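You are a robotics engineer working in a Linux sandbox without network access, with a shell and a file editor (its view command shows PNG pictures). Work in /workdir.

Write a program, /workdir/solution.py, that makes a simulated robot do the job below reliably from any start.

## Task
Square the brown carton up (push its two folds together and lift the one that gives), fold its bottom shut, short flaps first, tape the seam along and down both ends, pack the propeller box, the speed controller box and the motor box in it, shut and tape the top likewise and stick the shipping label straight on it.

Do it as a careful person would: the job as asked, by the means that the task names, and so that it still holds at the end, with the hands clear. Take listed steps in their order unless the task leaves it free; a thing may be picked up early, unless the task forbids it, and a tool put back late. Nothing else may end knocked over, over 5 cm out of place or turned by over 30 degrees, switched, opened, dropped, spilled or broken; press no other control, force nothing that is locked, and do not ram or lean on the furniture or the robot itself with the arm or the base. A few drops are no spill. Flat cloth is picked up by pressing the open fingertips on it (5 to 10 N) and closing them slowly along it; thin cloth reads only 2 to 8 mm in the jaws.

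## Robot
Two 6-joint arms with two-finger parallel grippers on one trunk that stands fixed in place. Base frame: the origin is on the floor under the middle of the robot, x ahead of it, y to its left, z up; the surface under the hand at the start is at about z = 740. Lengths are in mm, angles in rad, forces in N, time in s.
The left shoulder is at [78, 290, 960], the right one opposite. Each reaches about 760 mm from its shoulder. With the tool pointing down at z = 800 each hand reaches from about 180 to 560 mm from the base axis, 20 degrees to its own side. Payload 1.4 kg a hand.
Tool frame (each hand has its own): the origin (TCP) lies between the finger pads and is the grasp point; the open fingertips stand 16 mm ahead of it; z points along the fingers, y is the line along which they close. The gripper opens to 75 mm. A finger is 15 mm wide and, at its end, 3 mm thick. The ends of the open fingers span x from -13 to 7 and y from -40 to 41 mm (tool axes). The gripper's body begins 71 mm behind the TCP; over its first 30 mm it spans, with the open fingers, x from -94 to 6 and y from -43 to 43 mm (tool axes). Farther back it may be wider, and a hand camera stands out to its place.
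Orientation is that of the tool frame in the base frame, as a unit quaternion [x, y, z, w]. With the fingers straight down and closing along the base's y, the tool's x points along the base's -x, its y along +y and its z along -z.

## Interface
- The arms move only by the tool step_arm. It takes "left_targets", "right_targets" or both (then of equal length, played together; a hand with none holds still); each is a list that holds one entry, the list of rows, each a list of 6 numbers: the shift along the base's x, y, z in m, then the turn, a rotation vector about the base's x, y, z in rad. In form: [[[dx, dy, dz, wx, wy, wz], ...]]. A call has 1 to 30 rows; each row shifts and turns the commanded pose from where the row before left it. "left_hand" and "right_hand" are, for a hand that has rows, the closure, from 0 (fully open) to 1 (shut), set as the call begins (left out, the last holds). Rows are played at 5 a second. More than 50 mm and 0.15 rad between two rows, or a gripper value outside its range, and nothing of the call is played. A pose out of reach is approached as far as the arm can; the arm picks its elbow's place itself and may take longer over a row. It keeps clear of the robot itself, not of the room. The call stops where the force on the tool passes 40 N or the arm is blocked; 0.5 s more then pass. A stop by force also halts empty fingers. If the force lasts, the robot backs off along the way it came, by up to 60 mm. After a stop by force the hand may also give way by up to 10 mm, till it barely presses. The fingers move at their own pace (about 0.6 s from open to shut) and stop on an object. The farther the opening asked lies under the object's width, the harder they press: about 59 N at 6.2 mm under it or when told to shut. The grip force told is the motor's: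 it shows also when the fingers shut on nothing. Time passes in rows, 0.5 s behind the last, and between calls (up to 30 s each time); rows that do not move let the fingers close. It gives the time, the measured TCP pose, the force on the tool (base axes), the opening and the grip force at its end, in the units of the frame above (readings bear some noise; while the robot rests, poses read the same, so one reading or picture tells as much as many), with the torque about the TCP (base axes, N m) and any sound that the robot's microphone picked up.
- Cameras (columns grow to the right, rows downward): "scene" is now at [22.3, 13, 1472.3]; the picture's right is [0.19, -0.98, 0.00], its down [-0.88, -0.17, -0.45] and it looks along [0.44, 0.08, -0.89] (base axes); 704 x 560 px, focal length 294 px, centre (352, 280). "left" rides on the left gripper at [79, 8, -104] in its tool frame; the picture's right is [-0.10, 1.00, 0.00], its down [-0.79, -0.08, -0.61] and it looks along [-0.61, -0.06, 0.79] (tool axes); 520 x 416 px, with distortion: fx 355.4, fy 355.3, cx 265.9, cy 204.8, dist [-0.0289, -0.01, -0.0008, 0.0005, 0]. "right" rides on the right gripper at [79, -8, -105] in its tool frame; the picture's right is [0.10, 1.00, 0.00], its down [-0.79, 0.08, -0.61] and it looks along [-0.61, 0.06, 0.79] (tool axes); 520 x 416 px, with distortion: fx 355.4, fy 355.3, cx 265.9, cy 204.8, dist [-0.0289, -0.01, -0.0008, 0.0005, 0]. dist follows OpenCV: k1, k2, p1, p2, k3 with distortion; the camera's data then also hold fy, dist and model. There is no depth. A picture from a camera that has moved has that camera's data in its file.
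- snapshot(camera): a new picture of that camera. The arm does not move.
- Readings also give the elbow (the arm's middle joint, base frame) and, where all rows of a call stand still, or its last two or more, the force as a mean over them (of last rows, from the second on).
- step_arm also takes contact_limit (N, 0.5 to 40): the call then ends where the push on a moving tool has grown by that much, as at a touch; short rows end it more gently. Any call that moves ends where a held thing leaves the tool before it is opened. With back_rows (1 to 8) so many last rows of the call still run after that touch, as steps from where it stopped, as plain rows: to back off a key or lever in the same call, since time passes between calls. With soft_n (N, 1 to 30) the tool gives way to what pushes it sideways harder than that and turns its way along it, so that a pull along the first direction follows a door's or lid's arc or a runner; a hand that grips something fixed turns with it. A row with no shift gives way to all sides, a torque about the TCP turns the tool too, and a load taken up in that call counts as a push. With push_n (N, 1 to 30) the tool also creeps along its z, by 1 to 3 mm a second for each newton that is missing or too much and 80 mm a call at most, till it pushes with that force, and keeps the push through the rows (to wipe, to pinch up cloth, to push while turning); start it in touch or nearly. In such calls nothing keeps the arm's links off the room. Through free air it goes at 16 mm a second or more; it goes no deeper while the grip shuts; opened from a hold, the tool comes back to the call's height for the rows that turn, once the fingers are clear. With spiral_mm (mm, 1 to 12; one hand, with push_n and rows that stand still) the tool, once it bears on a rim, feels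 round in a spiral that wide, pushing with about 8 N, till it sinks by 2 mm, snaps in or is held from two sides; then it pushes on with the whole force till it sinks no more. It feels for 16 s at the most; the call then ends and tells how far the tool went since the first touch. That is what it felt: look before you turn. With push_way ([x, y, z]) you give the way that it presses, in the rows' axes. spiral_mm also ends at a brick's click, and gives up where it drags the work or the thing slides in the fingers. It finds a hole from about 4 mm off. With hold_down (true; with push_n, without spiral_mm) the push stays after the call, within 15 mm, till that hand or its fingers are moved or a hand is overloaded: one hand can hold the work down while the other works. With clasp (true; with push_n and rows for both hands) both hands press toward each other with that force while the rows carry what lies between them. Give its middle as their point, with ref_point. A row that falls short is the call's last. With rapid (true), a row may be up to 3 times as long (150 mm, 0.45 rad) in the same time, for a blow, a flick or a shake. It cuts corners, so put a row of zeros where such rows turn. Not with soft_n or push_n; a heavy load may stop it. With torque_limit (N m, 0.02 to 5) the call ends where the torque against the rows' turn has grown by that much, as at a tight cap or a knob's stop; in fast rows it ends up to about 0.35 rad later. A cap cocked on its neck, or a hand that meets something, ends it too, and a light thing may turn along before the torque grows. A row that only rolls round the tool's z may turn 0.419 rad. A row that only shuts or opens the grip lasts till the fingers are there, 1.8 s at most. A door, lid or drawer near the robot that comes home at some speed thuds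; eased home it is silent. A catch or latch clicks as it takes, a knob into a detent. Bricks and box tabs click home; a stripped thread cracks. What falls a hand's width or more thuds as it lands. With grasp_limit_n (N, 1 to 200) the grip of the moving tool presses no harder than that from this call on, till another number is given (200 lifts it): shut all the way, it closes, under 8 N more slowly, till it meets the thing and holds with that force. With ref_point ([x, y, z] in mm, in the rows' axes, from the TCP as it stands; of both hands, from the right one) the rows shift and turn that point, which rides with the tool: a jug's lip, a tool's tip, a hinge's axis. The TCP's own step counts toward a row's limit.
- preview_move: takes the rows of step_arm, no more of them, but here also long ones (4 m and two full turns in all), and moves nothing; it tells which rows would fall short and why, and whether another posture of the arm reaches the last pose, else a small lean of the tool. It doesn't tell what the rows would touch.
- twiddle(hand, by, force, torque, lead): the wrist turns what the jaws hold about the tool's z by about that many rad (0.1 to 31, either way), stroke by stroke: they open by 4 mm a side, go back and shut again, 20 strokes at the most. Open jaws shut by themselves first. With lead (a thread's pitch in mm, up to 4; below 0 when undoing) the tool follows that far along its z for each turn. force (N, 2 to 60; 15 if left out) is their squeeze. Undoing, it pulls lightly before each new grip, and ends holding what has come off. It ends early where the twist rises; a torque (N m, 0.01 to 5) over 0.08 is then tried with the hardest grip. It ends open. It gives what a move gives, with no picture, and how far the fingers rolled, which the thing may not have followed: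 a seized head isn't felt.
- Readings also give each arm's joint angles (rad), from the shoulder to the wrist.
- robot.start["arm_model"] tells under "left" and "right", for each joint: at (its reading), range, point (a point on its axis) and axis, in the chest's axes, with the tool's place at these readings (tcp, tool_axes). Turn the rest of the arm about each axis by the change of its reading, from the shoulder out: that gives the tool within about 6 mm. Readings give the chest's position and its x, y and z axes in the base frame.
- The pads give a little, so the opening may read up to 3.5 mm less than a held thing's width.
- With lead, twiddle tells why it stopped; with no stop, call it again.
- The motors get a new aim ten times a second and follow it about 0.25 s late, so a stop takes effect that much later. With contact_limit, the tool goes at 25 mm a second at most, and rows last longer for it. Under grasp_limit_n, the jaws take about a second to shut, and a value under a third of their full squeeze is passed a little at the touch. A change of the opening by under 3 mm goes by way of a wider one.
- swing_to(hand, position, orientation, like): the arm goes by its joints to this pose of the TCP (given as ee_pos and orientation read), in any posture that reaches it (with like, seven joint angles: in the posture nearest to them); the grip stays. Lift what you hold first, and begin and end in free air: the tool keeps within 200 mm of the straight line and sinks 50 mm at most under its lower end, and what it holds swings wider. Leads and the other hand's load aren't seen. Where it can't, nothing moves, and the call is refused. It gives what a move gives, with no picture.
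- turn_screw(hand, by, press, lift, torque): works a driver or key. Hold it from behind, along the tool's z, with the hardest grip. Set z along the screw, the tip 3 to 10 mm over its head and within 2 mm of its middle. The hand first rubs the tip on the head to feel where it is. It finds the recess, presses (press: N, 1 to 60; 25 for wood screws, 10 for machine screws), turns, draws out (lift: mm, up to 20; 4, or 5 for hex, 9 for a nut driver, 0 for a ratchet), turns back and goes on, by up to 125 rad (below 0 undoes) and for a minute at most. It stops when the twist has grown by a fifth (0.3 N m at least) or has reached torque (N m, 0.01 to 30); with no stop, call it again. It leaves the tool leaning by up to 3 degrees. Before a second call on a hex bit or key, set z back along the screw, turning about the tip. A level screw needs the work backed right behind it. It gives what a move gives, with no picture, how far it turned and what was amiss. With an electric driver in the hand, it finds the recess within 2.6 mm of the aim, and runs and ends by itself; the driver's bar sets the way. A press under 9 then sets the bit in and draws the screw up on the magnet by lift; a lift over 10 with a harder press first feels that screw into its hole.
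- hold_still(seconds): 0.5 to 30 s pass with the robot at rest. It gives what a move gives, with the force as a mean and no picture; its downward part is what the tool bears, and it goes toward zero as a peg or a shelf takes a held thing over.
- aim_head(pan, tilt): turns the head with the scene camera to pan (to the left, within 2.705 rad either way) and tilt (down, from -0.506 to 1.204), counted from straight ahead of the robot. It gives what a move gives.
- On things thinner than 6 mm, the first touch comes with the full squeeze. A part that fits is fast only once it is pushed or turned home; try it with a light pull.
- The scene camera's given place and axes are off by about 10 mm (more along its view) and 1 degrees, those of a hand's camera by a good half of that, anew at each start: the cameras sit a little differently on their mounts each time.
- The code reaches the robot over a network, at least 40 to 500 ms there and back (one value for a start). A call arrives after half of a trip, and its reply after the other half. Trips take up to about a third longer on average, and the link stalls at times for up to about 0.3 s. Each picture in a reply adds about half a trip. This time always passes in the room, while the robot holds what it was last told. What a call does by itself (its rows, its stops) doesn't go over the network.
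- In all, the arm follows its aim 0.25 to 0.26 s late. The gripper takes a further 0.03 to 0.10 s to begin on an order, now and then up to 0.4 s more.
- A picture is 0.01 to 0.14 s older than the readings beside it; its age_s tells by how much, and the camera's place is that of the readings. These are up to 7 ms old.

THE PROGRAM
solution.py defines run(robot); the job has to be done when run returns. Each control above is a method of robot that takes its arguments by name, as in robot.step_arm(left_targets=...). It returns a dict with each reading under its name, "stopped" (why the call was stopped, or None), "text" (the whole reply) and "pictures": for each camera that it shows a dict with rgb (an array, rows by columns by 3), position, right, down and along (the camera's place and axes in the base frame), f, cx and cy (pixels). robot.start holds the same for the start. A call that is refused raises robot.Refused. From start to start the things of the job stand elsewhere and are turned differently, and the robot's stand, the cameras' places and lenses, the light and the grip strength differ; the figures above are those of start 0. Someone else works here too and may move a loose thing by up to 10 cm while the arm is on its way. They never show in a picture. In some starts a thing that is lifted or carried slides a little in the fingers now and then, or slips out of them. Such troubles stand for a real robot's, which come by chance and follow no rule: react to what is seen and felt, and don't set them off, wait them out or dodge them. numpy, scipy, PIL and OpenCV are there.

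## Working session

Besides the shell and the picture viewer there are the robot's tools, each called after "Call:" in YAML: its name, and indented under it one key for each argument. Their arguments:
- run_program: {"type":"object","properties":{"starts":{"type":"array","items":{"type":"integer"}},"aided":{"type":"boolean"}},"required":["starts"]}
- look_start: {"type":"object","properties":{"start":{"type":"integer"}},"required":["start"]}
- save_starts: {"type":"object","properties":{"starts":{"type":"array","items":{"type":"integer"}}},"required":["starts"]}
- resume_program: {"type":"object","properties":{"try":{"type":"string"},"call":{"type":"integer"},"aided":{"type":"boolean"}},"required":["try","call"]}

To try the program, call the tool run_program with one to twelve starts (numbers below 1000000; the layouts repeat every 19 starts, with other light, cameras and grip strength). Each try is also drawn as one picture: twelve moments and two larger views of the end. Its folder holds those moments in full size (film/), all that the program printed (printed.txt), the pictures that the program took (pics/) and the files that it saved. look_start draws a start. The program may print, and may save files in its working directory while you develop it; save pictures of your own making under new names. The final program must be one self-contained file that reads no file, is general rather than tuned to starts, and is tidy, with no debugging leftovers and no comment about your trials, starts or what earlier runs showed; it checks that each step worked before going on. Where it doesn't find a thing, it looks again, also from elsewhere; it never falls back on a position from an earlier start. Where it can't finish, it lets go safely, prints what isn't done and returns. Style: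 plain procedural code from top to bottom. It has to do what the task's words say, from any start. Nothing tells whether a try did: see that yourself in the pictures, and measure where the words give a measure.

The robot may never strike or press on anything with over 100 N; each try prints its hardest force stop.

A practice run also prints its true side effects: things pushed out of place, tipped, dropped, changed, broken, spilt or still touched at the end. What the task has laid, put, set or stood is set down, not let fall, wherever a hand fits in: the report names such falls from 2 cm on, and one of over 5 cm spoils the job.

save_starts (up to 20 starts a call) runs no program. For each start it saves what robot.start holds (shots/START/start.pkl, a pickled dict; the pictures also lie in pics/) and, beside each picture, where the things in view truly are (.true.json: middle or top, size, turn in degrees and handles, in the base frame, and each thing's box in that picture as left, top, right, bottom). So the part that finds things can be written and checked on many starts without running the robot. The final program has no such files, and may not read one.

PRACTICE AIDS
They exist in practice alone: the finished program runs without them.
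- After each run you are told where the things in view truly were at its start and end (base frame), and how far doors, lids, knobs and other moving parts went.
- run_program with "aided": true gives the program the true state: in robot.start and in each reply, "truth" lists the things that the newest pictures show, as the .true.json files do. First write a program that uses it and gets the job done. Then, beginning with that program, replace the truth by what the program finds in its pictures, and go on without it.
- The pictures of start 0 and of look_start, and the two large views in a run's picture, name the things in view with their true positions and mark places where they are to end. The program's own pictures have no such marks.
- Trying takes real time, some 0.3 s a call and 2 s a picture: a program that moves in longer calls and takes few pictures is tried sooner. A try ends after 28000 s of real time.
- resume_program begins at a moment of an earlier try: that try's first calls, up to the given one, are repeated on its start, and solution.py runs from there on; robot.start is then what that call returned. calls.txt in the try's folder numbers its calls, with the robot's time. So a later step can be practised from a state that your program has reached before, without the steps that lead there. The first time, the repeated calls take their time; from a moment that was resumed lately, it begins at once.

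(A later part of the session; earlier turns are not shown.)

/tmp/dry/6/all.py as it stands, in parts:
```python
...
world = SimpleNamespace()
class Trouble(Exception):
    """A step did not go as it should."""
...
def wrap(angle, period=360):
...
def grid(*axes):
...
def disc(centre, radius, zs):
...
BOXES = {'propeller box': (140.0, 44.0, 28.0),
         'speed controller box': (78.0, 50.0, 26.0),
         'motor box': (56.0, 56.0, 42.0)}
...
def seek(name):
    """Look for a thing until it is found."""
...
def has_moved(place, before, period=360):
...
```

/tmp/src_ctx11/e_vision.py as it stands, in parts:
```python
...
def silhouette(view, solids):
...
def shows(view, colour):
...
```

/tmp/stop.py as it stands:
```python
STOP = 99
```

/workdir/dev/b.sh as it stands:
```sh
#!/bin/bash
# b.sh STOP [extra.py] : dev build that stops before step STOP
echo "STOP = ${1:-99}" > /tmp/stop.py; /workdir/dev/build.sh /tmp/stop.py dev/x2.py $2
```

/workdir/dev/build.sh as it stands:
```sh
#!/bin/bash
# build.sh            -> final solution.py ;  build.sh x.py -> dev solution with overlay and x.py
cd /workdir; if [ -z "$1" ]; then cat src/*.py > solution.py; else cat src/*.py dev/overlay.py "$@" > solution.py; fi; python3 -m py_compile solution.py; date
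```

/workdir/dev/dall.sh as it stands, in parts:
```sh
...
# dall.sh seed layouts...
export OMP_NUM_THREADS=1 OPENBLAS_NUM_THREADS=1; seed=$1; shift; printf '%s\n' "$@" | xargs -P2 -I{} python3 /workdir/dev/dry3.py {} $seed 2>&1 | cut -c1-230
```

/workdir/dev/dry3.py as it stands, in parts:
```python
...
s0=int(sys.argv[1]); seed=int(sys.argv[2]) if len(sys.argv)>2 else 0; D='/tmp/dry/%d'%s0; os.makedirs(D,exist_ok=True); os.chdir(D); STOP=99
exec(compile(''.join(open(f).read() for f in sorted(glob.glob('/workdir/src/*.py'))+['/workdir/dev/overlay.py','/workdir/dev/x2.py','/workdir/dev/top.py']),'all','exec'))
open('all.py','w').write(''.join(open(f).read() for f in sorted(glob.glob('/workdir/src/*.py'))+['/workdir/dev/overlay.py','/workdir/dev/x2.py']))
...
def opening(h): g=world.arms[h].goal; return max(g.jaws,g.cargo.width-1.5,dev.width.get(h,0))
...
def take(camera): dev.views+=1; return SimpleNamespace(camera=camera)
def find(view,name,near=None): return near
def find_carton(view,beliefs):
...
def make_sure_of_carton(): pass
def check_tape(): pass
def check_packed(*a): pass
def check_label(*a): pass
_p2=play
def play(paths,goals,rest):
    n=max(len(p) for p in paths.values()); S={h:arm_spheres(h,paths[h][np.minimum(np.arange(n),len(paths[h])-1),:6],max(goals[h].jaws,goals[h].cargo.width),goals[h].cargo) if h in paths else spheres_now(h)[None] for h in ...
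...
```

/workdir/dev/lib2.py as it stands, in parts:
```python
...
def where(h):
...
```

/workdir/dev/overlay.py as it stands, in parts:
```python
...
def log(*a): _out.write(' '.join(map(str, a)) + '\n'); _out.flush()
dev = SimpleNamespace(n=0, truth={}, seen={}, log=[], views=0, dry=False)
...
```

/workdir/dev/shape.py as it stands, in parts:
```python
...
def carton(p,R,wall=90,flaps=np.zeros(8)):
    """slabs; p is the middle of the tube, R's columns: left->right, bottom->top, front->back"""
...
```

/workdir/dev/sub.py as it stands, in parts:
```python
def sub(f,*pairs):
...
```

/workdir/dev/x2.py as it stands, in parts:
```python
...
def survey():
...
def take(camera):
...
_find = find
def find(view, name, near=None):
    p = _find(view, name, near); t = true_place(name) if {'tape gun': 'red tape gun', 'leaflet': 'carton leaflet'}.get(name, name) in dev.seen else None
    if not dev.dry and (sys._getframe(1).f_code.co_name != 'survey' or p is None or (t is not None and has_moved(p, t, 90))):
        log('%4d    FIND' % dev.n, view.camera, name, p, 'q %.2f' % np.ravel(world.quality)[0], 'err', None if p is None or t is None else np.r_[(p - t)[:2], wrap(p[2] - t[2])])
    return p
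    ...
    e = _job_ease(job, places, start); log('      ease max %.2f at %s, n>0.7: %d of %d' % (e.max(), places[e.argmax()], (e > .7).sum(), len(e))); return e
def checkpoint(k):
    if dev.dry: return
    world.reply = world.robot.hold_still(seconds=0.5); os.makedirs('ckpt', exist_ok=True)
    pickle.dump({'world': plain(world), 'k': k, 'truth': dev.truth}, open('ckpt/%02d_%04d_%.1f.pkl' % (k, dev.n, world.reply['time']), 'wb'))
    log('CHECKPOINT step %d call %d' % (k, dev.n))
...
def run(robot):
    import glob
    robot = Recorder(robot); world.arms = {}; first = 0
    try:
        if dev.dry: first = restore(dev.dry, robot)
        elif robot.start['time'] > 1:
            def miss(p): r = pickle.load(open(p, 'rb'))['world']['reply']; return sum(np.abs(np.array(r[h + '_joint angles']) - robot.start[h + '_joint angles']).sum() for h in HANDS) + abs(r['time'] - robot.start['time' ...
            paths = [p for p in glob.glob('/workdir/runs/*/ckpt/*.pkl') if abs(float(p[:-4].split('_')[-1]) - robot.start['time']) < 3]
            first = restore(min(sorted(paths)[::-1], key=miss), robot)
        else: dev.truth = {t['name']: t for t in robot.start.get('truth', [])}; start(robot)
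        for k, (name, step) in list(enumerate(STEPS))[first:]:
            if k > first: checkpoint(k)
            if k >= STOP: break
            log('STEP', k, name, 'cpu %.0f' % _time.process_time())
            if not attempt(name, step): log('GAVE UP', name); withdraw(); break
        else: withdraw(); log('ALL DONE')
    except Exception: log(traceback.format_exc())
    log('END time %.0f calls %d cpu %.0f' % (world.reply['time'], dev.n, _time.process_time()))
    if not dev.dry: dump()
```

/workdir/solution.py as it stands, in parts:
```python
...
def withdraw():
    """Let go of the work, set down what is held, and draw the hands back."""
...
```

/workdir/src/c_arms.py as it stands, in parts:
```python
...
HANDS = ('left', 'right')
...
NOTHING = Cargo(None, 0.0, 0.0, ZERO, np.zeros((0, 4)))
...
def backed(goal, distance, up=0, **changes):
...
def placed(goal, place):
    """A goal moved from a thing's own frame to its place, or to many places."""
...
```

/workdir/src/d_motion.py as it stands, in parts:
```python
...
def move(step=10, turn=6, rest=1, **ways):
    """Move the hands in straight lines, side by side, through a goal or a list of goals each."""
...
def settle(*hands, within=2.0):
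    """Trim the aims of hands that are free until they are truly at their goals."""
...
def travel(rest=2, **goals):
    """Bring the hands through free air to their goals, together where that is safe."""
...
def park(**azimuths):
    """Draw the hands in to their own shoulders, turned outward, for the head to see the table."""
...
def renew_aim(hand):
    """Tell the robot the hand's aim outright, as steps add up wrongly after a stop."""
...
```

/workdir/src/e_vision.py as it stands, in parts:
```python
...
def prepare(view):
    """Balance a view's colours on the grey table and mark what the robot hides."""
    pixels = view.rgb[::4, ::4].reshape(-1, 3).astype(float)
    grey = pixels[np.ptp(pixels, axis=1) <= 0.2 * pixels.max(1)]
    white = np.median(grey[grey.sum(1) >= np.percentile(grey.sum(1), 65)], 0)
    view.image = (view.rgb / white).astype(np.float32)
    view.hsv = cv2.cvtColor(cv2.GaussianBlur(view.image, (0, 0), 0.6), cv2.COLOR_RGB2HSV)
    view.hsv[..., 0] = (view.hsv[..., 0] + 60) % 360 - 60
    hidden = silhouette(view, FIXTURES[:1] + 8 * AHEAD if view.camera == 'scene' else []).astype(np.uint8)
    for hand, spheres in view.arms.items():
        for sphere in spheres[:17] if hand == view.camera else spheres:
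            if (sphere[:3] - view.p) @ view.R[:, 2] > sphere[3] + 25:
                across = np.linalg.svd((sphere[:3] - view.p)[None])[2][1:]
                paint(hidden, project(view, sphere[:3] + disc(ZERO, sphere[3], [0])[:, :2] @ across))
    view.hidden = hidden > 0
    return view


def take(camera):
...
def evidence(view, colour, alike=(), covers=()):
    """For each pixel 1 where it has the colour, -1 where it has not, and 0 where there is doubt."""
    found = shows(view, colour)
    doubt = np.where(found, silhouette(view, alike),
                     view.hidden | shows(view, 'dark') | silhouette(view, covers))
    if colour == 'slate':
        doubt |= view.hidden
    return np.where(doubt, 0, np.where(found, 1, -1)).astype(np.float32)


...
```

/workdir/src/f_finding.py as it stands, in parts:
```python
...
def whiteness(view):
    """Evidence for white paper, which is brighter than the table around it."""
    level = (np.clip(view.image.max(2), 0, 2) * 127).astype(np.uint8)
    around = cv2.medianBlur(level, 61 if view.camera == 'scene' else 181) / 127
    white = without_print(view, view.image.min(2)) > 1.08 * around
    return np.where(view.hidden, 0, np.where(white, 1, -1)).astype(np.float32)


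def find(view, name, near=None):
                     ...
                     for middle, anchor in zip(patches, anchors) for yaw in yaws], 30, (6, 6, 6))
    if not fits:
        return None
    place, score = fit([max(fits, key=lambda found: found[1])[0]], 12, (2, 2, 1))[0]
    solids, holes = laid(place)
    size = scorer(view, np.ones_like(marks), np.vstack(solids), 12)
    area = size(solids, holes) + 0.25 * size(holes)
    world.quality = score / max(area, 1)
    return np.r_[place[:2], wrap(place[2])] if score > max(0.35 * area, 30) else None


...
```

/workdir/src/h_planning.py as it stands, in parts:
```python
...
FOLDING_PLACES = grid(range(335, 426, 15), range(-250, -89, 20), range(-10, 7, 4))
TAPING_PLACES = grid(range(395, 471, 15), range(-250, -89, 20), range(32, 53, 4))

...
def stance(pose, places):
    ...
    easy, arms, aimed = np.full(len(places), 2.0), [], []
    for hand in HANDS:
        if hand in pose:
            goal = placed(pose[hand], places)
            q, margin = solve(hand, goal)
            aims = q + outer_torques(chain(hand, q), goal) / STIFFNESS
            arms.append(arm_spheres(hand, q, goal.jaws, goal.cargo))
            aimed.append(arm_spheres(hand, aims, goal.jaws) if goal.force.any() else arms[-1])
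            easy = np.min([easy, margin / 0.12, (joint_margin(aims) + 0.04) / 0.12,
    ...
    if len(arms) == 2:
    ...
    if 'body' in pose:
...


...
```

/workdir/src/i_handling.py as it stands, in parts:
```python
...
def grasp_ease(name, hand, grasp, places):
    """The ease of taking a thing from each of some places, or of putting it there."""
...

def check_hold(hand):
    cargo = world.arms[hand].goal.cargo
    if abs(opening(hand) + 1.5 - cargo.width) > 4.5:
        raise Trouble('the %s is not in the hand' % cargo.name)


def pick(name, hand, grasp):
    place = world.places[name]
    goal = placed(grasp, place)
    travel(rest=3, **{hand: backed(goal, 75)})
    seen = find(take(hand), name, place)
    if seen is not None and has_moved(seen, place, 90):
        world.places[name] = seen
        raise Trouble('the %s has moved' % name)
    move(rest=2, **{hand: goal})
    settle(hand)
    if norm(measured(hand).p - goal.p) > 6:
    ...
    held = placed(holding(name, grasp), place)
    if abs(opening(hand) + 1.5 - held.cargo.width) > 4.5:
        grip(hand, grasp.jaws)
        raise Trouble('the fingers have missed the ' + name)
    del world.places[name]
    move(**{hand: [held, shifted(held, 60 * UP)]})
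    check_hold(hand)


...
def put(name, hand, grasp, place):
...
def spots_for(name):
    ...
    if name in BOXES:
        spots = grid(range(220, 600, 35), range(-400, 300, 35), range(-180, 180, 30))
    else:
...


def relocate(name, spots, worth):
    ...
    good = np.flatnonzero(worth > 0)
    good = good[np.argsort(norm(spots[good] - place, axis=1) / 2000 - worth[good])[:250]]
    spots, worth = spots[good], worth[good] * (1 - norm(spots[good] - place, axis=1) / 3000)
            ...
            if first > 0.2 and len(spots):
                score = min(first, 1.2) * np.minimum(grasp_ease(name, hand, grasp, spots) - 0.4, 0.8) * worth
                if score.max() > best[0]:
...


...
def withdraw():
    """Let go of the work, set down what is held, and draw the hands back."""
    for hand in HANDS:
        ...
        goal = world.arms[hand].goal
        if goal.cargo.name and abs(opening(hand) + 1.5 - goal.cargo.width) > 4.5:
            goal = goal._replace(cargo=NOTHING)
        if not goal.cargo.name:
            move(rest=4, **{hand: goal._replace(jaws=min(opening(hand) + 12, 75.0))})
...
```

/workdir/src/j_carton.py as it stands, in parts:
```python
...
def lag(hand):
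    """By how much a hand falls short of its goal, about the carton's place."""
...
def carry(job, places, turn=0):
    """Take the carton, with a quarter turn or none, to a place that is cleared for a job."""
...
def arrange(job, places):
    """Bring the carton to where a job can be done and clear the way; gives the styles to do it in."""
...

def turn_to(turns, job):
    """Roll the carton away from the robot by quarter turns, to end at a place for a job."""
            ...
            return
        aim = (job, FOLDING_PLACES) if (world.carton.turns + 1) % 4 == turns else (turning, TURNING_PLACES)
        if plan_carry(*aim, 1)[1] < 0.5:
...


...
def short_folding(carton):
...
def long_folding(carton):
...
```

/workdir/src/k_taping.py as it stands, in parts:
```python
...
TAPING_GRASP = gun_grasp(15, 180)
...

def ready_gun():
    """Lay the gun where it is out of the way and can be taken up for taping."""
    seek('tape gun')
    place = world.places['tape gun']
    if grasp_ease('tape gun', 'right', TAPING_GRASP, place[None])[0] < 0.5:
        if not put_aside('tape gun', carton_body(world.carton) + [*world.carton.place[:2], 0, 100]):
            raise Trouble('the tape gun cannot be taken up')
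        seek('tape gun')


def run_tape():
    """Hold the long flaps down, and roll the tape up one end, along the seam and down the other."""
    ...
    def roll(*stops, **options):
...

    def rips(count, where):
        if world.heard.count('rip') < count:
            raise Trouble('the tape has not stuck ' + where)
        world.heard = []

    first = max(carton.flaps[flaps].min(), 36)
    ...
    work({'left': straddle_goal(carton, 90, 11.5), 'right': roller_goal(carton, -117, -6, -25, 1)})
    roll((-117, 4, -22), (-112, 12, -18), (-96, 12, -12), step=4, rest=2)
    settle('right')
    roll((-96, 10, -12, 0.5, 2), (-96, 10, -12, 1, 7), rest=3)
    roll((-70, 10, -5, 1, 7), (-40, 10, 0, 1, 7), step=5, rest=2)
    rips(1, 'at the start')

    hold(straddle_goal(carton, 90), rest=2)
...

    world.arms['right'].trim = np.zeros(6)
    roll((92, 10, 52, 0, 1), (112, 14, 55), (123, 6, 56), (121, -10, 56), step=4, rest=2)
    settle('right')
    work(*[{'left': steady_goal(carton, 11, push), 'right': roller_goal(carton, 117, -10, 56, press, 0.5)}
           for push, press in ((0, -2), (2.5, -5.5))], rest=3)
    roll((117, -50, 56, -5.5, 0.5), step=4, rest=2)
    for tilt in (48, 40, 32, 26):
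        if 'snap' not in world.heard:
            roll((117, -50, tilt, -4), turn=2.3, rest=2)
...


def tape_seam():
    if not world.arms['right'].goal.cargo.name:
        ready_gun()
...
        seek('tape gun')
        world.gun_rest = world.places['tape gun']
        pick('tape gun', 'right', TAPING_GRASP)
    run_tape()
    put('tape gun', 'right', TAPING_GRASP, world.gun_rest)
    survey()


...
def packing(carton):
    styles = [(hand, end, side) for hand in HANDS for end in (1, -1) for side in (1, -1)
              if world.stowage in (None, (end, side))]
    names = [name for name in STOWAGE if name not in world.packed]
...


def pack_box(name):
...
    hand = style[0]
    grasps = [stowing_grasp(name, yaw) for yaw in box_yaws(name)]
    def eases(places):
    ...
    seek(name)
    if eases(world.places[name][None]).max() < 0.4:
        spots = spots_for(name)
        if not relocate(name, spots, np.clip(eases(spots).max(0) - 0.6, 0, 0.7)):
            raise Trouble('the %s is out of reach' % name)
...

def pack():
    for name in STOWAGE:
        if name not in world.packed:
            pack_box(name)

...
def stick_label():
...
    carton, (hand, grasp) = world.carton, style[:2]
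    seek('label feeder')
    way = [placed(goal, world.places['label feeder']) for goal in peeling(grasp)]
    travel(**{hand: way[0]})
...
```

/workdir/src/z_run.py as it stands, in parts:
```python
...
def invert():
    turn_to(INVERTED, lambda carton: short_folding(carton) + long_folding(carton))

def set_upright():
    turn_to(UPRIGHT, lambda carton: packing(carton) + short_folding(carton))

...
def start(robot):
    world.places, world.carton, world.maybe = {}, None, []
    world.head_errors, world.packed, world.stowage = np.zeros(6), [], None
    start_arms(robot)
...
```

View /tmp/m.png

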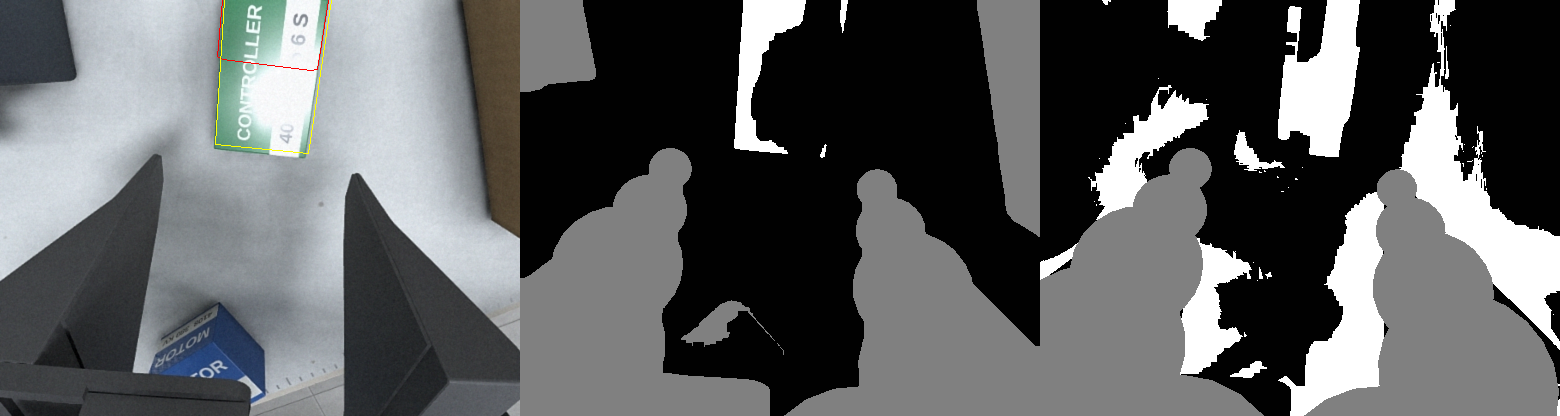

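```bash
cd /workdir; cat > /tmp/ed4.py <<'EOF'
exec(open('dev/sub.py').read())
sub('src/e_vision.py',
"""    view.hidden = hidden > 0
    return view
""","""    view.hidden = hidden > 0
    view.glare = silhouette(view, [] if view.camera == 'scene' else [disc(view.p, 25, [view.p[2] - 100])])
    return view
""",
"""view.hidden | shows(view, 'dark') | silhouette(view, covers))""","""view.hidden | view.glare | shows(view, 'dark') | silhouette(view, covers))""",
'''and mark what the robot hides."""''','''and mark what the robot and the glare of its lamp hide."""''')
sub('src/f_finding.py',
"def find(view, name, near=None):","def find(view, name, near=None, least=0.35):",
"if score > max(0.35 * area, 30) else None","if score > max(least * area, 30) else None",
"return np.where(view.hidden, 0, np.where(white","return np.where(view.hidden | view.glare, 0, np.where(white")
sub('dev/x2.py',"def find(view, name, near=None):\n    p = _find(view, name, near);","def find(view, name, near=None, least=0.35):\n    p = _find(view, name, near, least);")
sub('dev/dry3.py',"def find(view,name,near=None):","def find(view,name,near=None,least=0):")
sub('src/i_handling.py',
"""    goal = placed(grasp, place)
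    travel(rest=3, **{hand: backed(goal, 75)})
    seen = find(take(hand), name, place)
    if seen is not None and has_moved(seen, place, 90):
        world.places[name] = seen
        raise Trouble('the %s has moved' % name)
    move(rest=2, **{hand: goal})
""","""    travel(rest=3, **{hand: backed(placed(grasp, place), 75)})
    seen = find(take(hand), name, place, least=0.55)
    if seen is not None and has_moved(seen, place, 90):
        world.places[name] = seen
        raise Trouble('the %s has moved' % name)
    if seen is not None and name in BOXES:
        place = place + wrap(seen - place, np.array([1000, 1000, 90]))
    goal = placed(grasp, place)
    move(rest=2, **{hand: goal})
""",
"""    del world.places[name]
""","""    world.arms[hand].taken = grasp, world.places.pop(name)
""",
"grid(range(220, 600, 35), range(-400, 300, 35), range(-180, 180, 30))","grid(range(220, 600, 25), range(-300, 300, 25), range(-180, 180, 20))",
"np.minimum(grasp_ease(name, hand, grasp, spots) - 0.4, 0.8) * worth","np.minimum(grasp_ease(name, hand, grasp, spots) - 0.2, 0.9) * worth",
"- worth[good])[:250]]","- worth[good])[:400]]",
"""        if goal.cargo.name and abs(opening(hand) + 1.5 - goal.cargo.width) > 4.5:
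            goal = goal._replace(cargo=NOTHING)
""","""        if goal.cargo.mass and not holds(hand, goal.cargo):
            world.places[goal.cargo.name] = np.r_[goal.p[:2], 0]
            goal = goal._replace(cargo=NOTHING)
""",
"""def check_hold(hand):
    cargo = world.arms[hand].goal.cargo
    if abs(opening(hand) + 1.5 - cargo.width) > 4.5:
""","""def holds(hand, cargo):
    return abs(opening(hand) + 1.5 - cargo.width) < 4.5


def check_hold(hand):
    cargo = world.arms[hand].goal.cargo
    if not holds(hand, cargo):
""",
"    if abs(opening(hand) + 1.5 - held.cargo.width) > 4.5:\n","    if not holds(hand, held.cargo):\n",
'''"""Let go of the work, set down what is held, and draw the hands back."""''','''"""Let go of the work, draw the hands back, and put what they hold where it was taken from."""''',
"""    for hand in HANDS:
        renew_aim(hand)
""","""    for hand in HANDS:
        renew_aim(hand)
    for hand, arm in world.arms.items():
        if arm.goal.cargo.mass:
            put(arm.goal.cargo.name, hand, *arm.taken)
            park()
""")
sub('src/h_planning.py',"TAPING_PLACES =","PACKING_PLACES = grid(range(350, 411, 15), range(-250, -169, 20), range(-10, 7, 4))\nTAPING_PLACES =")
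sub('src/j_carton.py',"def turn_to(turns, job):","def turn_to(turns, job, places):","aim = (job, FOLDING_PLACES) if","aim = (job, places) if")
sub('src/z_run.py',"long_folding(carton))","long_folding(carton), FOLDING_PLACES)",
"lambda carton: packing(carton) + short_folding(carton))","lambda carton: packing(carton) + short_folding(carton), FOLDING_PLACES)",
"world.head_errors, world.packed, world.stowage = np.zeros(6), [], None","world.head_errors, world.packed, world.stowage, world.rips = np.zeros(6), [], None, 0")
sub('src/k_taping.py',
"""    def rips(count, where):
        if world.heard.count('rip') < count:
            raise Trouble('the tape has not stuck ' + where)
        world.heard = []
""","""    def check_roller(where):
        if norm(lag('right')) > 16:
            raise Trouble('the roller has left its track ' + where)
""",
"""    roll((-117, 4, -22), (-112, 12, -18), (-96, 12, -12), step=4, rest=2)
    settle('right')
    roll((-96, 10, -12, 0.5, 2), (-96, 10, -12, 1, 7), rest=3)
    roll((-70, 10, -5, 1, 7), (-40, 10, 0, 1, 7), step=5, rest=2)
    rips(1, 'at the start')
""","""    roll((-119, 8, -22), (-116, 24, -18), (-93, 22, -12), step=4, rest=2)
    settle('right')
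    if lag('right')[1] > 6:
        raise Trouble('the roller does not get onto the top')
    roll((-93, 11, -12), (-93, 10, -12, 0.5, 2), (-93, 10, -12, 1, 7), step=4, rest=3)
    check_roller('at the start')
    roll((-70, 10, -5, 1, 7), (-40, 10, 0, 1, 7), step=5, rest=2)
    world.rips += world.heard.count('rip')
    if not world.rips:
        raise Trouble('the tape does not stick')
""",
"""
    world.arms['right'].trim = np.zeros(6)
""","""    check_roller('along the seam')

    world.arms['right'].trim = np.zeros(6)
""",
"""    roll((117, -50, 56, -5.5, 0.5), step=4, rest=2)
""","""    roll((117, -50, 56, -5.5, 0.5), step=4, rest=2)
    check_roller('down the end')
""",
"""    if not world.arms['right'].goal.cargo.name:
        ready_gun()
        arrange(taping, TAPING_PLACES)
        seek('tape gun')
        world.gun_rest = world.places['tape gun']
        pick('tape gun', 'right', TAPING_GRASP)
    run_tape()
    put('tape gun', 'right', TAPING_GRASP, world.gun_rest)
    survey()
""","""    ready_gun()
    arrange(taping, TAPING_PLACES)
    seek('tape gun')
    pick('tape gun', 'right', TAPING_GRASP)
    run_tape()
    put('tape gun', 'right', *world.arms['right'].taken)
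    survey()
    check_tape()
    world.rips = 0
""",
"    style = arrange(packing, FOLDING_PLACES)[0]\n","    style = arrange(packing, PACKING_PLACES)[0]\n",
"np.clip(eases(spots).max(0) - 0.6, 0, 0.7)","np.clip(eases(spots).max(0) - 0.35, 0, 0.8)",
"eases(world.places[name][None]).max() < 0.4:","eases(world.places[name][None]).max() < 0.25:",
"""def pack():
    for name""","""def pack():
    if world.carton.place[1] > PACKING_PLACES[:, 1].max() + 15:
        carry(packing, PACKING_PLACES)
    for name""",
"def tape_seam():","def check_tape():\n    pass\n\n\ndef tape_seam():",
"""    style = arrange(labelling, TAPING_PLACES)[0]
    carton, (hand, grasp) = world.carton, style[:2]
    seek('label feeder')
""","""    style = arrange(labelling, TAPING_PLACES)[0]
    carton, (hand, grasp) = world.carton, style[:2]
    seek('label feeder')
""")
s=open('src/k_taping.py').read()
s=s.replace("styles = [(hand, end, side) for hand in HANDS for end in (1, -1) for side in (1, -1)\n              if","styles = [(hand, end, side) for hand in ['right'] for end in (1, -1) for side in (1, -1)\n              if")
open('src/k_taping.py','w').write(s)
sub('dev/x2.py',"def checkpoint(k):","""_print = print
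class Abort(BaseException): pass
def print(*a):
    _print(*a); dev.troubles = getattr(dev, 'troubles', 0) + 1
    if dev.troubles > globals().get('MAX_TROUBLES', 5) or world.reply['time'] > 2300: raise Abort()
def checkpoint(k):""","    except Exception: log(traceback","    except Abort: log('ABORTED')\n    except Exception: log(traceback")
EOF
python3 /tmp/ed4.py; (dev/dall.sh 0 7 6 4 11 13 16 9 10 > /tmp/dall.txt &) ; sleep 520; cat /tmp/dall.txt
```

```text
7 OK cpu 124 sim 1193 calls 380 views 53 carries 10 picks 11 ['l-label feeder -24', 'l-label feeder -4', 'l-label feeder 3']
6 OK cpu 152 sim 1237 calls 391 views 56 carries 11 picks 11 ['l-label feeder -0', 'l-label feeder -24', 'l-label feeder -3', 'r-fix -8', 'r-fix 3']
4 OK cpu 134 sim 1198 calls 384 views 56 carries 9 picks 12 ['l-label feeder -24', 'l-label feeder -4', 'l-label feeder 3']
11 OK cpu 122 sim 1126 calls 352 views 48 carries 9 picks 9 ['l-label feeder -24', 'l-label feeder -4', 'l-label feeder 3']
13 OK cpu 109 sim 1126 calls 361 views 50 carries 9 picks 10 ['l-label feeder -24', 'l-label feeder -4', 'l-label feeder 3']
16 OK cpu 113 sim 1177 calls 373 views 54 carries 9 picks 11 ['l-label feeder -24', 'l-label feeder -4', 'l-label feeder 3']
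9 OK cpu 121 sim 1162 calls 372 views 54 carries 9 picks 11 ['arms 2', 'l-label feeder -24', 'l-label feeder -4', 'l-label feeder 3']
10 OK cpu 119 sim 1187 calls 380 views 52 carries 11 picks 10 ['l-label feeder -24', 'l-label feeder -4', 'l-label feeder 3', 'r-label feeder 1']
```

```bash
cd /workdir
dev/b.sh 99; python3 -c "import ast;ast.parse(open('solution.py').read())"
```

```text
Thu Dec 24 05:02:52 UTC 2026
```

Call:
run_program:
  starts: [0,1,6,7,8,16]
  aided: true

```text
start 0: the program ran to its end; ended at 213 s after 85 calls; force stops 0; side effects: none; picture: runs/049_start0/film.png
truly, at the start (base frame, mm): brown carton middle [365.0, -80.0, 742.0], turned -90.0 degrees; propeller box middle [365.0, 155.0, 754.0], turned -93.0 degrees; brown carton inside top [323.0, -80.0, 813.0], turned -90.0 degrees; speed controller box middle [222.0, 278.0, 753.0], turned 2.0 degrees; motor box middle [237.0, 108.0, 761.0], turned -65.0 degrees; shipping label middle [468.0, 150.0, 815.0], turned -90.0 degrees; brown carton left bottom flap middle [285.0, -45.0, 748.0], turned to 0.0 degrees (shut 90.0, open 0.0); brown carton left wall middle [365.0, -45.0, 748.0], turned to 2.0 degrees (shut 90.0, open 0.0); brown carton front bottom flap middle [281.0, -80.0, 742.0], turned to 0.0 degrees (shut 90.0, open 0.0); brown carton left top flap middle [445.0, -45.0, 748.0], turned to 0.0 degrees (shut 90.0, open 0.0); brown carton front top flap middle [449.0, -80.0, 742.0], turned to 0.0 degrees (shut 90.0, open 0.0); brown carton back bottom flap middle [281.0, -220.0, 751.0], turned to 0.0 degrees (shut 90.0, open 0.0); brown carton back wall middle [365.0, -220.0, 751.0], turned to 178.0 degrees (shut 90.0, open 0.0); brown carton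 back top flap middle [449.0, -220.0, 751.0], turned to 0.0 degrees (shut 90.0, open 0.0); label feeder middle [501.0, 150.0, 777.0], turned -90.0 degrees; carton leaflet middle [699.0, -150.0, 873.0], turned -90.0 degrees
truly, at the end (base frame, mm): brown carton middle [365.0, -80.0, 742.0], turned -90.0 degrees; propeller box middle [365.0, 155.0, 754.0], turned -93.0 degrees; brown carton inside top [323.0, -80.0, 813.0], turned -90.0 degrees; speed controller box middle [222.0, 278.0, 753.0], turned 2.0 degrees; motor box middle [237.0, 108.0, 761.0], turned -65.0 degrees; shipping label middle [468.0, 150.0, 815.0], turned -90.0 degrees; brown carton right wall middle [365.0, -255.0, 744.0], turned to 2.0 degrees (shut 90.0, open 0.0); brown carton back bottom flap middle [281.0, -220.0, 751.0], turned to 0.0 degrees (shut 90.0, open 0.0); brown carton back wall middle [365.0, -220.0, 751.0], turned to 178.0 degrees (shut 90.0, open 0.0); label feeder middle [501.0, 150.0, 777.0], turned -90.0 degrees; brown carton right top flap middle [445.0, -255.0, 744.0], turned to -0.0 degrees (shut 90.0, open 0.0); brown carton back top flap middle [449.0, -220.0, 751.0], turned to 0.0 degrees (shut 90.0, open 0.0); red tape gun middle [482.0, -642.0, 769.0], turned 20.0 degrees; brown carton front bottom flap middle [281.0, -80.0, 742.0], turned to 0.0 degrees (shut 90.0, open 0.0)
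truly, parts that move: brown carton left bottom flap turns from 90 (shut) to 0 (open) degrees: 0 at the start, 0 to 0 on the way, 0 at the end; brown carton left wall turns from 90 (shut) to 0 (open) degrees: 2 at the start, 2 to 2 on the way, 2 at the end; brown carton front bottom flap turns from 90 (shut) to 0 (open) degrees: 0 at the start, 0 to 0 on the way, 0 at the end; brown carton left top flap turns from 90 (shut) to 0 (open) degrees: 0 at the start, 0 to 0 on the way, 0 at the end; brown carton front top flap turns from 90 (shut) to 0 (open) degrees: 0 at the start, 0 to 0 on the way, 0 at the end; brown carton back bottom flap turns from 90 (shut) to 0 (open) degrees: 0 at the start, 0 to 0 on the way, 0 at the end; brown carton back wall turns from 90 (shut) to 0 (open) degrees: 178 at the start, 178 to 178 on the way, 178 at the end; brown carton back top flap turns from 90 (shut) to 0 (open) degrees: 0 at the start, 0 to 0 on the way, 0 at the end

start 1: the program ran to its end; ended at 184 s after 87 calls; force stops 0; side effects: none; picture: runs/049_start1/film.png
truly, at the start (base frame, mm): brown carton middle [496.0, -140.0, 742.0], turned -93.0 degrees; propeller box middle [469.0, 75.0, 754.0], turned -103.0 degrees; brown carton inside top [454.0, -138.0, 813.0], turned -93.0 degrees; speed controller box middle [396.0, 284.0, 753.0], turned 81.0 degrees; motor box middle [327.0, 28.0, 761.0], turned -6.0 degrees; shipping label middle [550.0, 207.0, 815.0], turned -93.0 degrees; brown carton back bottom flap middle [404.0, -275.0, 751.0], turned to 0.0 degrees (shut 90.0, open 0.0); brown carton front bottom flap middle [412.0, -136.0, 742.0], turned to 0.0 degrees (shut 90.0, open 0.0); brown carton left bottom flap middle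 [418.0, -101.0, 748.0], turned to 0.0 degrees (shut 90.0, open 0.0); brown carton back wall middle [488.0, -280.0, 751.0], turned to 178.0 degrees (shut 90.0, open 0.0); brown carton left wall middle [498.0, -105.0, 748.0], turned to 2.0 degrees (shut 90.0, open 0.0); brown carton back top flap middle [572.0, -285.0, 751.0], turned to 0.0 degrees (shut 90.0, open 0.0); brown carton front top flap middle [580.0, -145.0, 742.0], turned to 0.0 degrees (shut 90.0, open 0.0); brown carton left top flap middle [578.0, -110.0, 748.0], turned to 0.0 degrees (shut 90.0, open 0.0); label feeder middle [583.0, 205.0, 777.0], turned -93.0 degrees; red tape gun middle [538.0, -473.0, 769.0], turned -13.0 degrees
truly, at the end (base frame, mm): propeller box middle [400.0, 144.0, 754.0], turned -141.0 degrees; brown carton inside top [454.0, -138.0, 813.0], turned -93.0 degrees; speed controller box middle [396.0, 284.0, 753.0], turned 81.0 degrees; motor box middle [327.0, 28.0, 761.0], turned -6.0 degrees; shipping label middle [550.0, 207.0, 815.0], turned -93.0 degrees; brown carton right bottom flap middle [406.0, -311.0, 744.0], turned to -0.0 degrees (shut 90.0, open 0.0); brown carton back bottom flap middle [404.0, -275.0, 751.0], turned to 0.0 degrees (shut 90.0, open 0.0); label feeder middle [583.0, 205.0, 777.0], turned -93.0 degrees; red tape gun middle [538.0, -473.0, 769.0], turned -13.0 degrees; brown carton back wall middle [488.0, -280.0, 751.0], turned to 178.0 degrees (shut 90.0, open 0.0); brown carton back top flap middle [572.0, -285.0, 751.0], turned to 0.0 degrees (shut 90.0, open 0.0); brown carton front bottom flap middle [412.0, -136.0, 742.0], turned to 0.0 degrees (shut 90.0, open 0.0); brown carton left bottom flap middle [418.0, -101.0, 748.0], turned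 to 0.0 degrees (shut 90.0, open 0.0)
truly, parts that move: brown carton back bottom flap turns from 90 (shut) to 0 (open) degrees: 0 at the start, 0 to 0 on the way, 0 at the end; brown carton front bottom flap turns from 90 (shut) to 0 (open) degrees: 0 at the start, 0 to 0 on the way, 0 at the end; brown carton left bottom flap turns from 90 (shut) to 0 (open) degrees: 0 at the start, 0 to 0 on the way, 0 at the end; brown carton back wall turns from 90 (shut) to 0 (open) degrees: 178 at the start, 178 to 178 on the way, 178 at the end; brown carton left wall turns from 90 (shut) to 0 (open) degrees: 2 at the start, 2 to 2 on the way, 2 at the end; brown carton back top flap turns from 90 (shut) to 0 (open) degrees: 0 at the start, 0 to 0 on the way, 0 at the end; brown carton front top flap turns from 90 (shut) to 0 (open) degrees: 0 at the start, 0 to 0 on the way, 0 at the end; brown carton left top flap turns from 90 (shut) to 0 (open) degrees: 0 at the start, 0 to 0 on the way, 0 at the end

start 6: the program ran to its end; ended at 177 s after 87 calls; force stops 0; side effects: none; picture: runs/049_start6/film.png
truly, at the start (base frame, mm): brown carton middle [322.0, -126.0, 742.0], turned -50.0 degrees; propeller box middle [245.0, 144.0, 754.0], turned -178.0 degrees; brown carton inside top [290.0, -153.0, 813.0], turned -50.0 degrees; speed controller box middle [414.0, 236.0, 753.0], turned -4.0 degrees; motor box middle [306.0, 309.0, 761.0], turned -148.0 degrees; shipping label middle [383.0, 74.0, 815.0], turned -68.0 degrees; brown carton back wall middle [412.0, -233.0, 751.0], turned to 178.0 degrees (shut 90.0, open 0.0); brown carton left wall middle [299.0, -99.0, 748.0], turned to 2.0 degrees (shut 90.0, open 0.0); brown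 carton back bottom flap middle [347.0, -287.0, 751.0], turned to 0.0 degrees (shut 90.0, open 0.0); brown carton front bottom flap middle [258.0, -180.0, 742.0], turned to 0.0 degrees (shut 90.0, open 0.0); brown carton left bottom flap middle [238.0, -150.0, 748.0], turned to 0.0 degrees (shut 90.0, open 0.0); brown carton back top flap middle [476.0, -180.0, 751.0], turned to 0.0 degrees (shut 90.0, open 0.0); brown carton front top flap middle [386.0, -72.0, 742.0], turned to 0.0 degrees (shut 90.0, open 0.0); brown carton left top flap middle [361.0, -48.0, 748.0], turned to 0.0 degrees (shut 90.0, open 0.0); label feeder middle [413.0, 86.0, 777.0], turned -68.0 degrees; carton leaflet middle [673.0, -95.0, 873.0], turned -94.0 degrees
truly, at the end (base frame, mm): brown carton middle [322.0, -126.0, 742.0], turned -50.0 degrees; propeller box middle [245.0, 144.0, 754.0], turned -178.0 degrees; brown carton inside top [290.0, -153.0, 813.0], turned -50.0 degrees; speed controller box middle [414.0, 236.0, 753.0], turned -4.0 degrees; motor box middle [306.0, 309.0, 761.0], turned -148.0 degrees; shipping label middle [383.0, 74.0, 815.0], turned -68.0 degrees; brown carton back bottom flap middle [347.0, -287.0, 751.0], turned to 0.0 degrees (shut 90.0, open 0.0); label feeder middle [413.0, 86.0, 777.0], turned -68.0 degrees; brown carton back wall middle [412.0, -233.0, 751.0], turned to 178.0 degrees (shut 90.0, open 0.0); brown carton front bottom flap middle [258.0, -180.0, 742.0], turned to 0.0 degrees (shut 90.0, open 0.0); red tape gun middle [545.0, -539.0, 769.0], turned 30.0 degrees; brown carton left bottom flap middle [238.0, -150.0, 748.0], turned to 0.0 degrees (shut 90.0, open 0.0); brown carton back top flap middle [476.0, -180.0, 751.0], turned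 to 0.0 degrees (shut 90.0, open 0.0); brown carton left wall middle [299.0, -99.0, 748.0], turned to 2.0 degrees (shut 90.0, open 0.0)
truly, parts that move: brown carton back wall turns from 90 (shut) to 0 (open) degrees: 178 at the start, 178 to 178 on the way, 178 at the end; brown carton left wall turns from 90 (shut) to 0 (open) degrees: 2 at the start, 2 to 2 on the way, 2 at the end; brown carton back bottom flap turns from 90 (shut) to 0 (open) degrees: 0 at the start, 0 to 0 on the way, 0 at the end; brown carton front bottom flap turns from 90 (shut) to 0 (open) degrees: 0 at the start, 0 to 0 on the way, 0 at the end; brown carton left bottom flap turns from 90 (shut) to 0 (open) degrees: 0 at the start, 0 to 0 on the way, 0 at the end; brown carton back top flap turns from 90 (shut) to 0 (open) degrees: 0 at the start, 0 to 0 on the way, 0 at the end; brown carton front top flap turns from 90 (shut) to 0 (open) degrees: 0 at the start, 0 to 0 on the way, 0 at the end; brown carton left top flap turns from 90 (shut) to 0 (open) degrees: 0 at the start, 0 to 0 on the way, 0 at the end

start 7: the program ran to its end; ended at 177 s after 86 calls; force stops 0; side effects: none; picture: runs/049_start7/film.png
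truly, at the start (base frame, mm): brown carton middle [365.0, -230.0, 742.0], turned -90.0 degrees; propeller box middle [365.0, 5.0, 754.0], turned -93.0 degrees; brown carton inside top [323.0, -230.0, 813.0], turned -90.0 degrees; speed controller box middle [335.0, 151.0, 753.0], turned 175.0 degrees; motor box middle [234.0, -67.0, 761.0], turned 27.0 degrees; shipping label middle [468.0, 0.0, 815.0], turned -90.0 degrees; brown carton left bottom flap middle [285.0, -195.0, 748.0], turned to 0.0 degrees (shut 90.0, open 0.0); brown carton front bottom flap middle [281.0, -230.0, 742.0], turned to 0.0 degrees (shut 90.0, open 0.0); brown carton left wall middle [365.0, -195.0, 748.0], turned to 2.0 degrees (shut 90.0, open 0.0); brown carton back bottom flap middle [281.0, -370.0, 751.0], turned to 0.0 degrees (shut 90.0, open 0.0); brown carton back wall middle [365.0, -370.0, 751.0], turned to 178.0 degrees (shut 90.0, open 0.0); brown carton left top flap middle [445.0, -195.0, 748.0], turned to 0.0 degrees (shut 90.0, open 0.0); brown carton front top flap middle [449.0, -230.0, 742.0], turned to 0.0 degrees (shut 90.0, open 0.0); brown carton back top flap middle [449.0, -370.0, 751.0], turned to 0.0 degrees (shut 90.0, open 0.0); label feeder middle [501.0, 0.0, 777.0], turned -90.0 degrees; red tape gun middle [389.0, -591.0, 769.0], turned 10.0 degrees
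truly, at the end (base frame, mm): brown carton middle [365.0, -230.0, 742.0], turned -90.0 degrees; propeller box middle [250.0, 99.0, 754.0], turned -80.0 degrees; brown carton inside top [323.0, -230.0, 813.0], turned -90.0 degrees; speed controller box middle [335.0, 151.0, 753.0], turned 175.0 degrees; motor box middle [234.0, -67.0, 761.0], turned 27.0 degrees; shipping label middle [468.0, 0.0, 815.0], turned -90.0 degrees; brown carton back bottom flap middle [281.0, -370.0, 751.0], turned to 0.0 degrees (shut 90.0, open 0.0); brown carton back wall middle [365.0, -370.0, 751.0], turned to 178.0 degrees (shut 90.0, open 0.0); red tape gun middle [389.0, -591.0, 769.0], turned 10.0 degrees; brown carton back top flap middle [449.0, -370.0, 751.0], turned to 0.0 degrees (shut 90.0, open 0.0); brown carton front bottom flap middle [281.0, -230.0, 742.0], turned to 0.0 degrees (shut 90.0, open 0.0); brown carton left bottom flap middle [285.0, -195.0, 748.0], turned to 0.0 degrees (shut 90.0, open 0.0); brown carton left wall middle [365.0, -195.0, 748.0], turned to 2.0 degrees (shut 90.0, open 0.0); brown carton front top flap middle [449.0, -230.0, 742.0], turned to 0.0 degrees (shut 90.0, open 0.0); brown carton left top flap middle [445.0, -195.0, 748.0], turned to 0.0 degrees (shut 90.0, open 0.0); label feeder middle [501.0, 0.0, 777.0], turned -90.0 degrees
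truly, parts that move: brown carton left bottom flap turns from 90 (shut) to 0 (open) degrees: 0 at the start, 0 to 0 on the way, 0 at the end; brown carton front bottom flap turns from 90 (shut) to 0 (open) degrees: 0 at the start, 0 to 0 on the way, 0 at the end; brown carton left wall turns from 90 (shut) to 0 (open) degrees: 2 at the start, 2 to 2 on the way, 2 at the end; brown carton back bottom flap turns from 90 (shut) to 0 (open) degrees: 0 at the start, 0 to 0 on the way, 0 at the end; brown carton back wall turns from 90 (shut) to 0 (open) degrees: 178 at the start, 178 to 178 on the way, 178 at the end; brown carton left top flap turns from 90 (shut) to 0 (open) degrees: 0 at the start, 0 to 0 on the way, 0 at the end; brown carton front top flap turns from 90 (shut) to 0 (open) degrees: 0 at the start, 0 to 0 on the way, 0 at the end; brown carton back top flap turns from 90 (shut) to 0 (open) degrees: 0 at the start, 0 to 0 on the way, 0 at the end

start 8: the program ran to its end; ended at 184 s after 87 calls; force stops 0; side effects: none; picture: runs/049_start8/film.png
truly, at the start (base frame, mm): brown carton middle [356.0, -70.0, 742.0], turned -62.0 degrees; propeller box middle [415.0, 168.0, 754.0], turned -102.0 degrees; brown carton inside top [319.0, -90.0, 813.0], turned -62.0 degrees; speed controller box middle [304.0, 232.0, 753.0], turned -63.0 degrees; motor box middle [303.0, 137.0, 761.0], turned -79.0 degrees; shipping label middle [542.0, 168.0, 815.0], turned -112.0 degrees; brown carton left bottom flap middle [269.0, -77.0, 748.0], turned to 0.0 degrees (shut 90.0, open 0.0); brown carton front bottom flap middle [282.0, -110.0, 742.0], turned to 0.0 degrees (shut 90.0, open 0.0); brown carton left wall middle [339.0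, -39.0, 748.0], turned to 2.0 degrees (shut 90.0, open 0.0); brown carton left top flap middle [409.0, -2.0, 748.0], turned to 0.0 degrees (shut 90.0, open 0.0); label feeder middle [572.0, 156.0, 777.0], turned -112.0 degrees; brown carton back bottom flap middle [348.0, -233.0, 751.0], turned to 0.0 degrees (shut 90.0, open 0.0); brown carton front top flap middle [430.0, -31.0, 742.0], turned to 0.0 degrees (shut 90.0, open 0.0); brown carton back wall middle [422.0, -194.0, 751.0], turned to 178.0 degrees (shut 90.0, open 0.0); brown carton back top flap middle [496.0, -154.0, 751.0], turned to 0.0 degrees (shut 90.0, open 0.0)
truly, at the end (base frame, mm): brown carton middle [356.0, -70.0, 742.0], turned -62.0 degrees; propeller box middle [415.0, 168.0, 754.0], turned -102.0 degrees; brown carton inside top [319.0, -90.0, 813.0], turned -62.0 degrees; speed controller box middle [304.0, 232.0, 753.0], turned -63.0 degrees; motor box middle [303.0, 137.0, 761.0], turned -79.0 degrees; shipping label middle [542.0, 168.0, 815.0], turned -112.0 degrees; brown carton back bottom flap middle [348.0, -233.0, 751.0], turned to 0.0 degrees (shut 90.0, open 0.0); red tape gun middle [522.0, -569.0, 769.0], turned 30.0 degrees; label feeder middle [572.0, 156.0, 777.0], turned -112.0 degrees; brown carton back wall middle [422.0, -194.0, 751.0], turned to 178.0 degrees (shut 90.0, open 0.0); brown carton front bottom flap middle [282.0, -110.0, 742.0], turned to 0.0 degrees (shut 90.0, open 0.0); brown carton left top flap middle [409.0, -2.0, 748.0], turned to 0.0 degrees (shut 90.0, open 0.0); brown carton back top flap middle [496.0, -154.0, 751.0], turned to 0.0 degrees (shut 90.0, open 0.0); brown carton left bottom flap middle [269.0, -77.0, 748.0], turned to 0.0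 degrees (shut 90.0, open 0.0); brown carton left wall middle [339.0, -39.0, 748.0], turned to 2.0 degrees (shut 90.0, open 0.0); brown carton front top flap middle [430.0, -31.0, 742.0], turned to 0.0 degrees (shut 90.0, open 0.0)
truly, parts that move: brown carton left bottom flap turns from 90 (shut) to 0 (open) degrees: 0 at the start, 0 to 0 on the way, 0 at the end; brown carton front bottom flap turns from 90 (shut) to 0 (open) degrees: 0 at the start, 0 to 0 on the way, 0 at the end; brown carton left wall turns from 90 (shut) to 0 (open) degrees: 2 at the start, 2 to 2 on the way, 2 at the end; brown carton left top flap turns from 90 (shut) to 0 (open) degrees: 0 at the start, 0 to 0 on the way, 0 at the end; brown carton back bottom flap turns from 90 (shut) to 0 (open) degrees: 0 at the start, 0 to 0 on the way, 0 at the end; brown carton front top flap turns from 90 (shut) to 0 (open) degrees: 0 at the start, 0 to 0 on the way, 0 at the end; brown carton back wall turns from 90 (shut) to 0 (open) degrees: 178 at the start, 178 to 178 on the way, 178 at the end; brown carton back top flap turns from 90 (shut) to 0 (open) degrees: 0 at the start, 0 to 0 on the way, 0 at the end

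start 16: the program ran to its end; ended at 189 s after 85 calls; force stops 0; side effects: none; picture: runs/049_start16/film.png
truly, at the start (base frame, mm): propeller box middle [390.0, 176.0, 754.0], turned -154.0 degrees; brown carton inside top [445.0, -202.0, 813.0], turned -109.0 degrees; speed controller box middle [346.0, -17.0, 753.0], turned 61.0 degrees; motor box middle [568.0, 182.0, 761.0], turned -75.0 degrees; shipping label middle [471.0, 33.0, 815.0], turned -92.0 degrees; brown carton back bottom flap middle [361.0, -320.0, 751.0], turned to 0.0 degrees (shut 90.0, open 0.0); brown carton front bottom flap middle [406.0, -188.0, 742.0], turned to 0.0 degrees (shut 90.0, open 0.0); brown carton left bottom flap middle [421.0, -156.0, 748.0], turned to 0.0 degrees (shut 90.0, open 0.0); brown carton back wall middle [440.0, -348.0, 751.0], turned to 178.0 degrees (shut 90.0, open 0.0); brown carton left wall middle [497.0, -182.0, 748.0], turned to 2.0 degrees (shut 90.0, open 0.0); brown carton back top flap middle [519.0, -375.0, 751.0], turned to 0.0 degrees (shut 90.0, open 0.0); brown carton front top flap middle [565.0, -242.0, 742.0], turned to 0.0 degrees (shut 90.0, open 0.0); brown carton left top flap middle [572.0, -208.0, 748.0], turned to 0.0 degrees (shut 90.0, open 0.0); label feeder middle [504.0, 32.0, 777.0], turned -92.0 degrees; carton leaflet middle [742.0, -222.0, 873.0], turned -99.0 degrees
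truly, at the end (base frame, mm): brown carton middle [485.0, -215.0, 742.0], turned -109.0 degrees; propeller box middle [390.0, 176.0, 754.0], turned -154.0 degrees; brown carton inside top [445.0, -202.0, 813.0], turned -109.0 degrees; speed controller box middle [328.0, 250.0, 753.0], turned 60.0 degrees; motor box middle [568.0, 182.0, 761.0], turned -75.0 degrees; shipping label middle [471.0, 33.0, 815.0], turned -92.0 degrees; brown carton back bottom flap middle [361.0, -320.0, 751.0], turned to 0.0 degrees (shut 90.0, open 0.0); brown carton back wall middle [440.0, -348.0, 751.0], turned to 178.0 degrees (shut 90.0, open 0.0); brown carton back top flap middle [519.0, -375.0, 751.0], turned to 0.0 degrees (shut 90.0, open 0.0); red tape gun middle [525.0, -586.0, 769.0], turned 19.0 degrees; brown carton front bottom flap middle [406.0, -188.0, 742.0], turned to 0.0 degrees (shut 90.0, open 0.0); brown carton left bottom flap middle [421.0, -156.0, 748.0], turned to 0.0 degrees (shut 90.0, open 0.0); label feeder middle [504.0, 32.0, 777.0], turned -92.0 degrees; brown carton left wall middle [497.0, -182.0, 748.0], turned to 2.0 degrees (shut 90.0, open 0.0); brown carton front top flap middle [565.0, -242.0, 742.0], turned to 0.0 degrees (shut 90.0, open 0.0); brown carton left top flap middle [572.0, -208.0, 748.0], turned to 0.0 degrees (shut 90.0, open 0.0)
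truly, parts that move: brown carton back bottom flap turns from 90 (shut) to 0 (open) degrees: 0 at the start, 0 to 0 on the way, 0 at the end; brown carton front bottom flap turns from 90 (shut) to 0 (open) degrees: 0 at the start, 0 to 0 on the way, 0 at the end; brown carton left bottom flap turns from 90 (shut) to 0 (open) degrees: 0 at the start, 0 to 0 on the way, 0 at the end; brown carton back wall turns from 90 (shut) to 0 (open) degrees: 178 at the start, 178 to 178 on the way, 178 at the end; brown carton left wall turns from 90 (shut) to 0 (open) degrees: 2 at the start, 2 to 2 on the way, 2 at the end; brown carton back top flap turns from 90 (shut) to 0 (open) degrees: 0 at the start, 0 to 0 on the way, 0 at the end; brown carton front top flap turns from 90 (shut) to 0 (open) degrees: 0 at the start, 0 to 0 on the way, 0 at the end; brown carton left top flap turns from 90 (shut) to 0 (open) degrees: 0 at the start, 0 to 0 on the way, 0 at the end
```

```bash
cd /workdir; tail -12 runs/049_start0/out.txt | cut -c1-200
```

```text
                ~~~~~~~~^^^^^^^^^^^^^^^^^^^^^^^^^^^^^^^^^^^^^^^^^^^
  File "solution.py", line 1059, in lookouts
    yield take('scene')
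          ~~~~^^^^^^^^^
  File "solution.py", line 2291, in take
    v = _take2(camera)
  File "solution.py", line 2240, in take
    pickle.dump({'view': d, 'png': cv2.imencode('.png', v.rgb)[1], 'truth': dev.seen, 'world': plain(world)}, open('views/%04d_%s.pkl' % (dev.n, camera), 'wb'))
    ~~~~~~~~~~~^^^^^^^^^^^^^^^^^^^^^^^^^^^^^^^^^^^^^^^^^^^^^^^^^^^^^^^^^^^^^^^^^^^^^^^^^^^^^^^^^^^^^^^^^^^^^^^^^^^^^^^^^^^^^^^^^^^^^^^^^^^^^^^^^^^^^^^^^^^^^^^^^
_pickle.PicklingError: Can't pickle <class '<run_path>.Goal'>: import of module '<run_path>' failed

END time 212 calls 85 cpu 47
```

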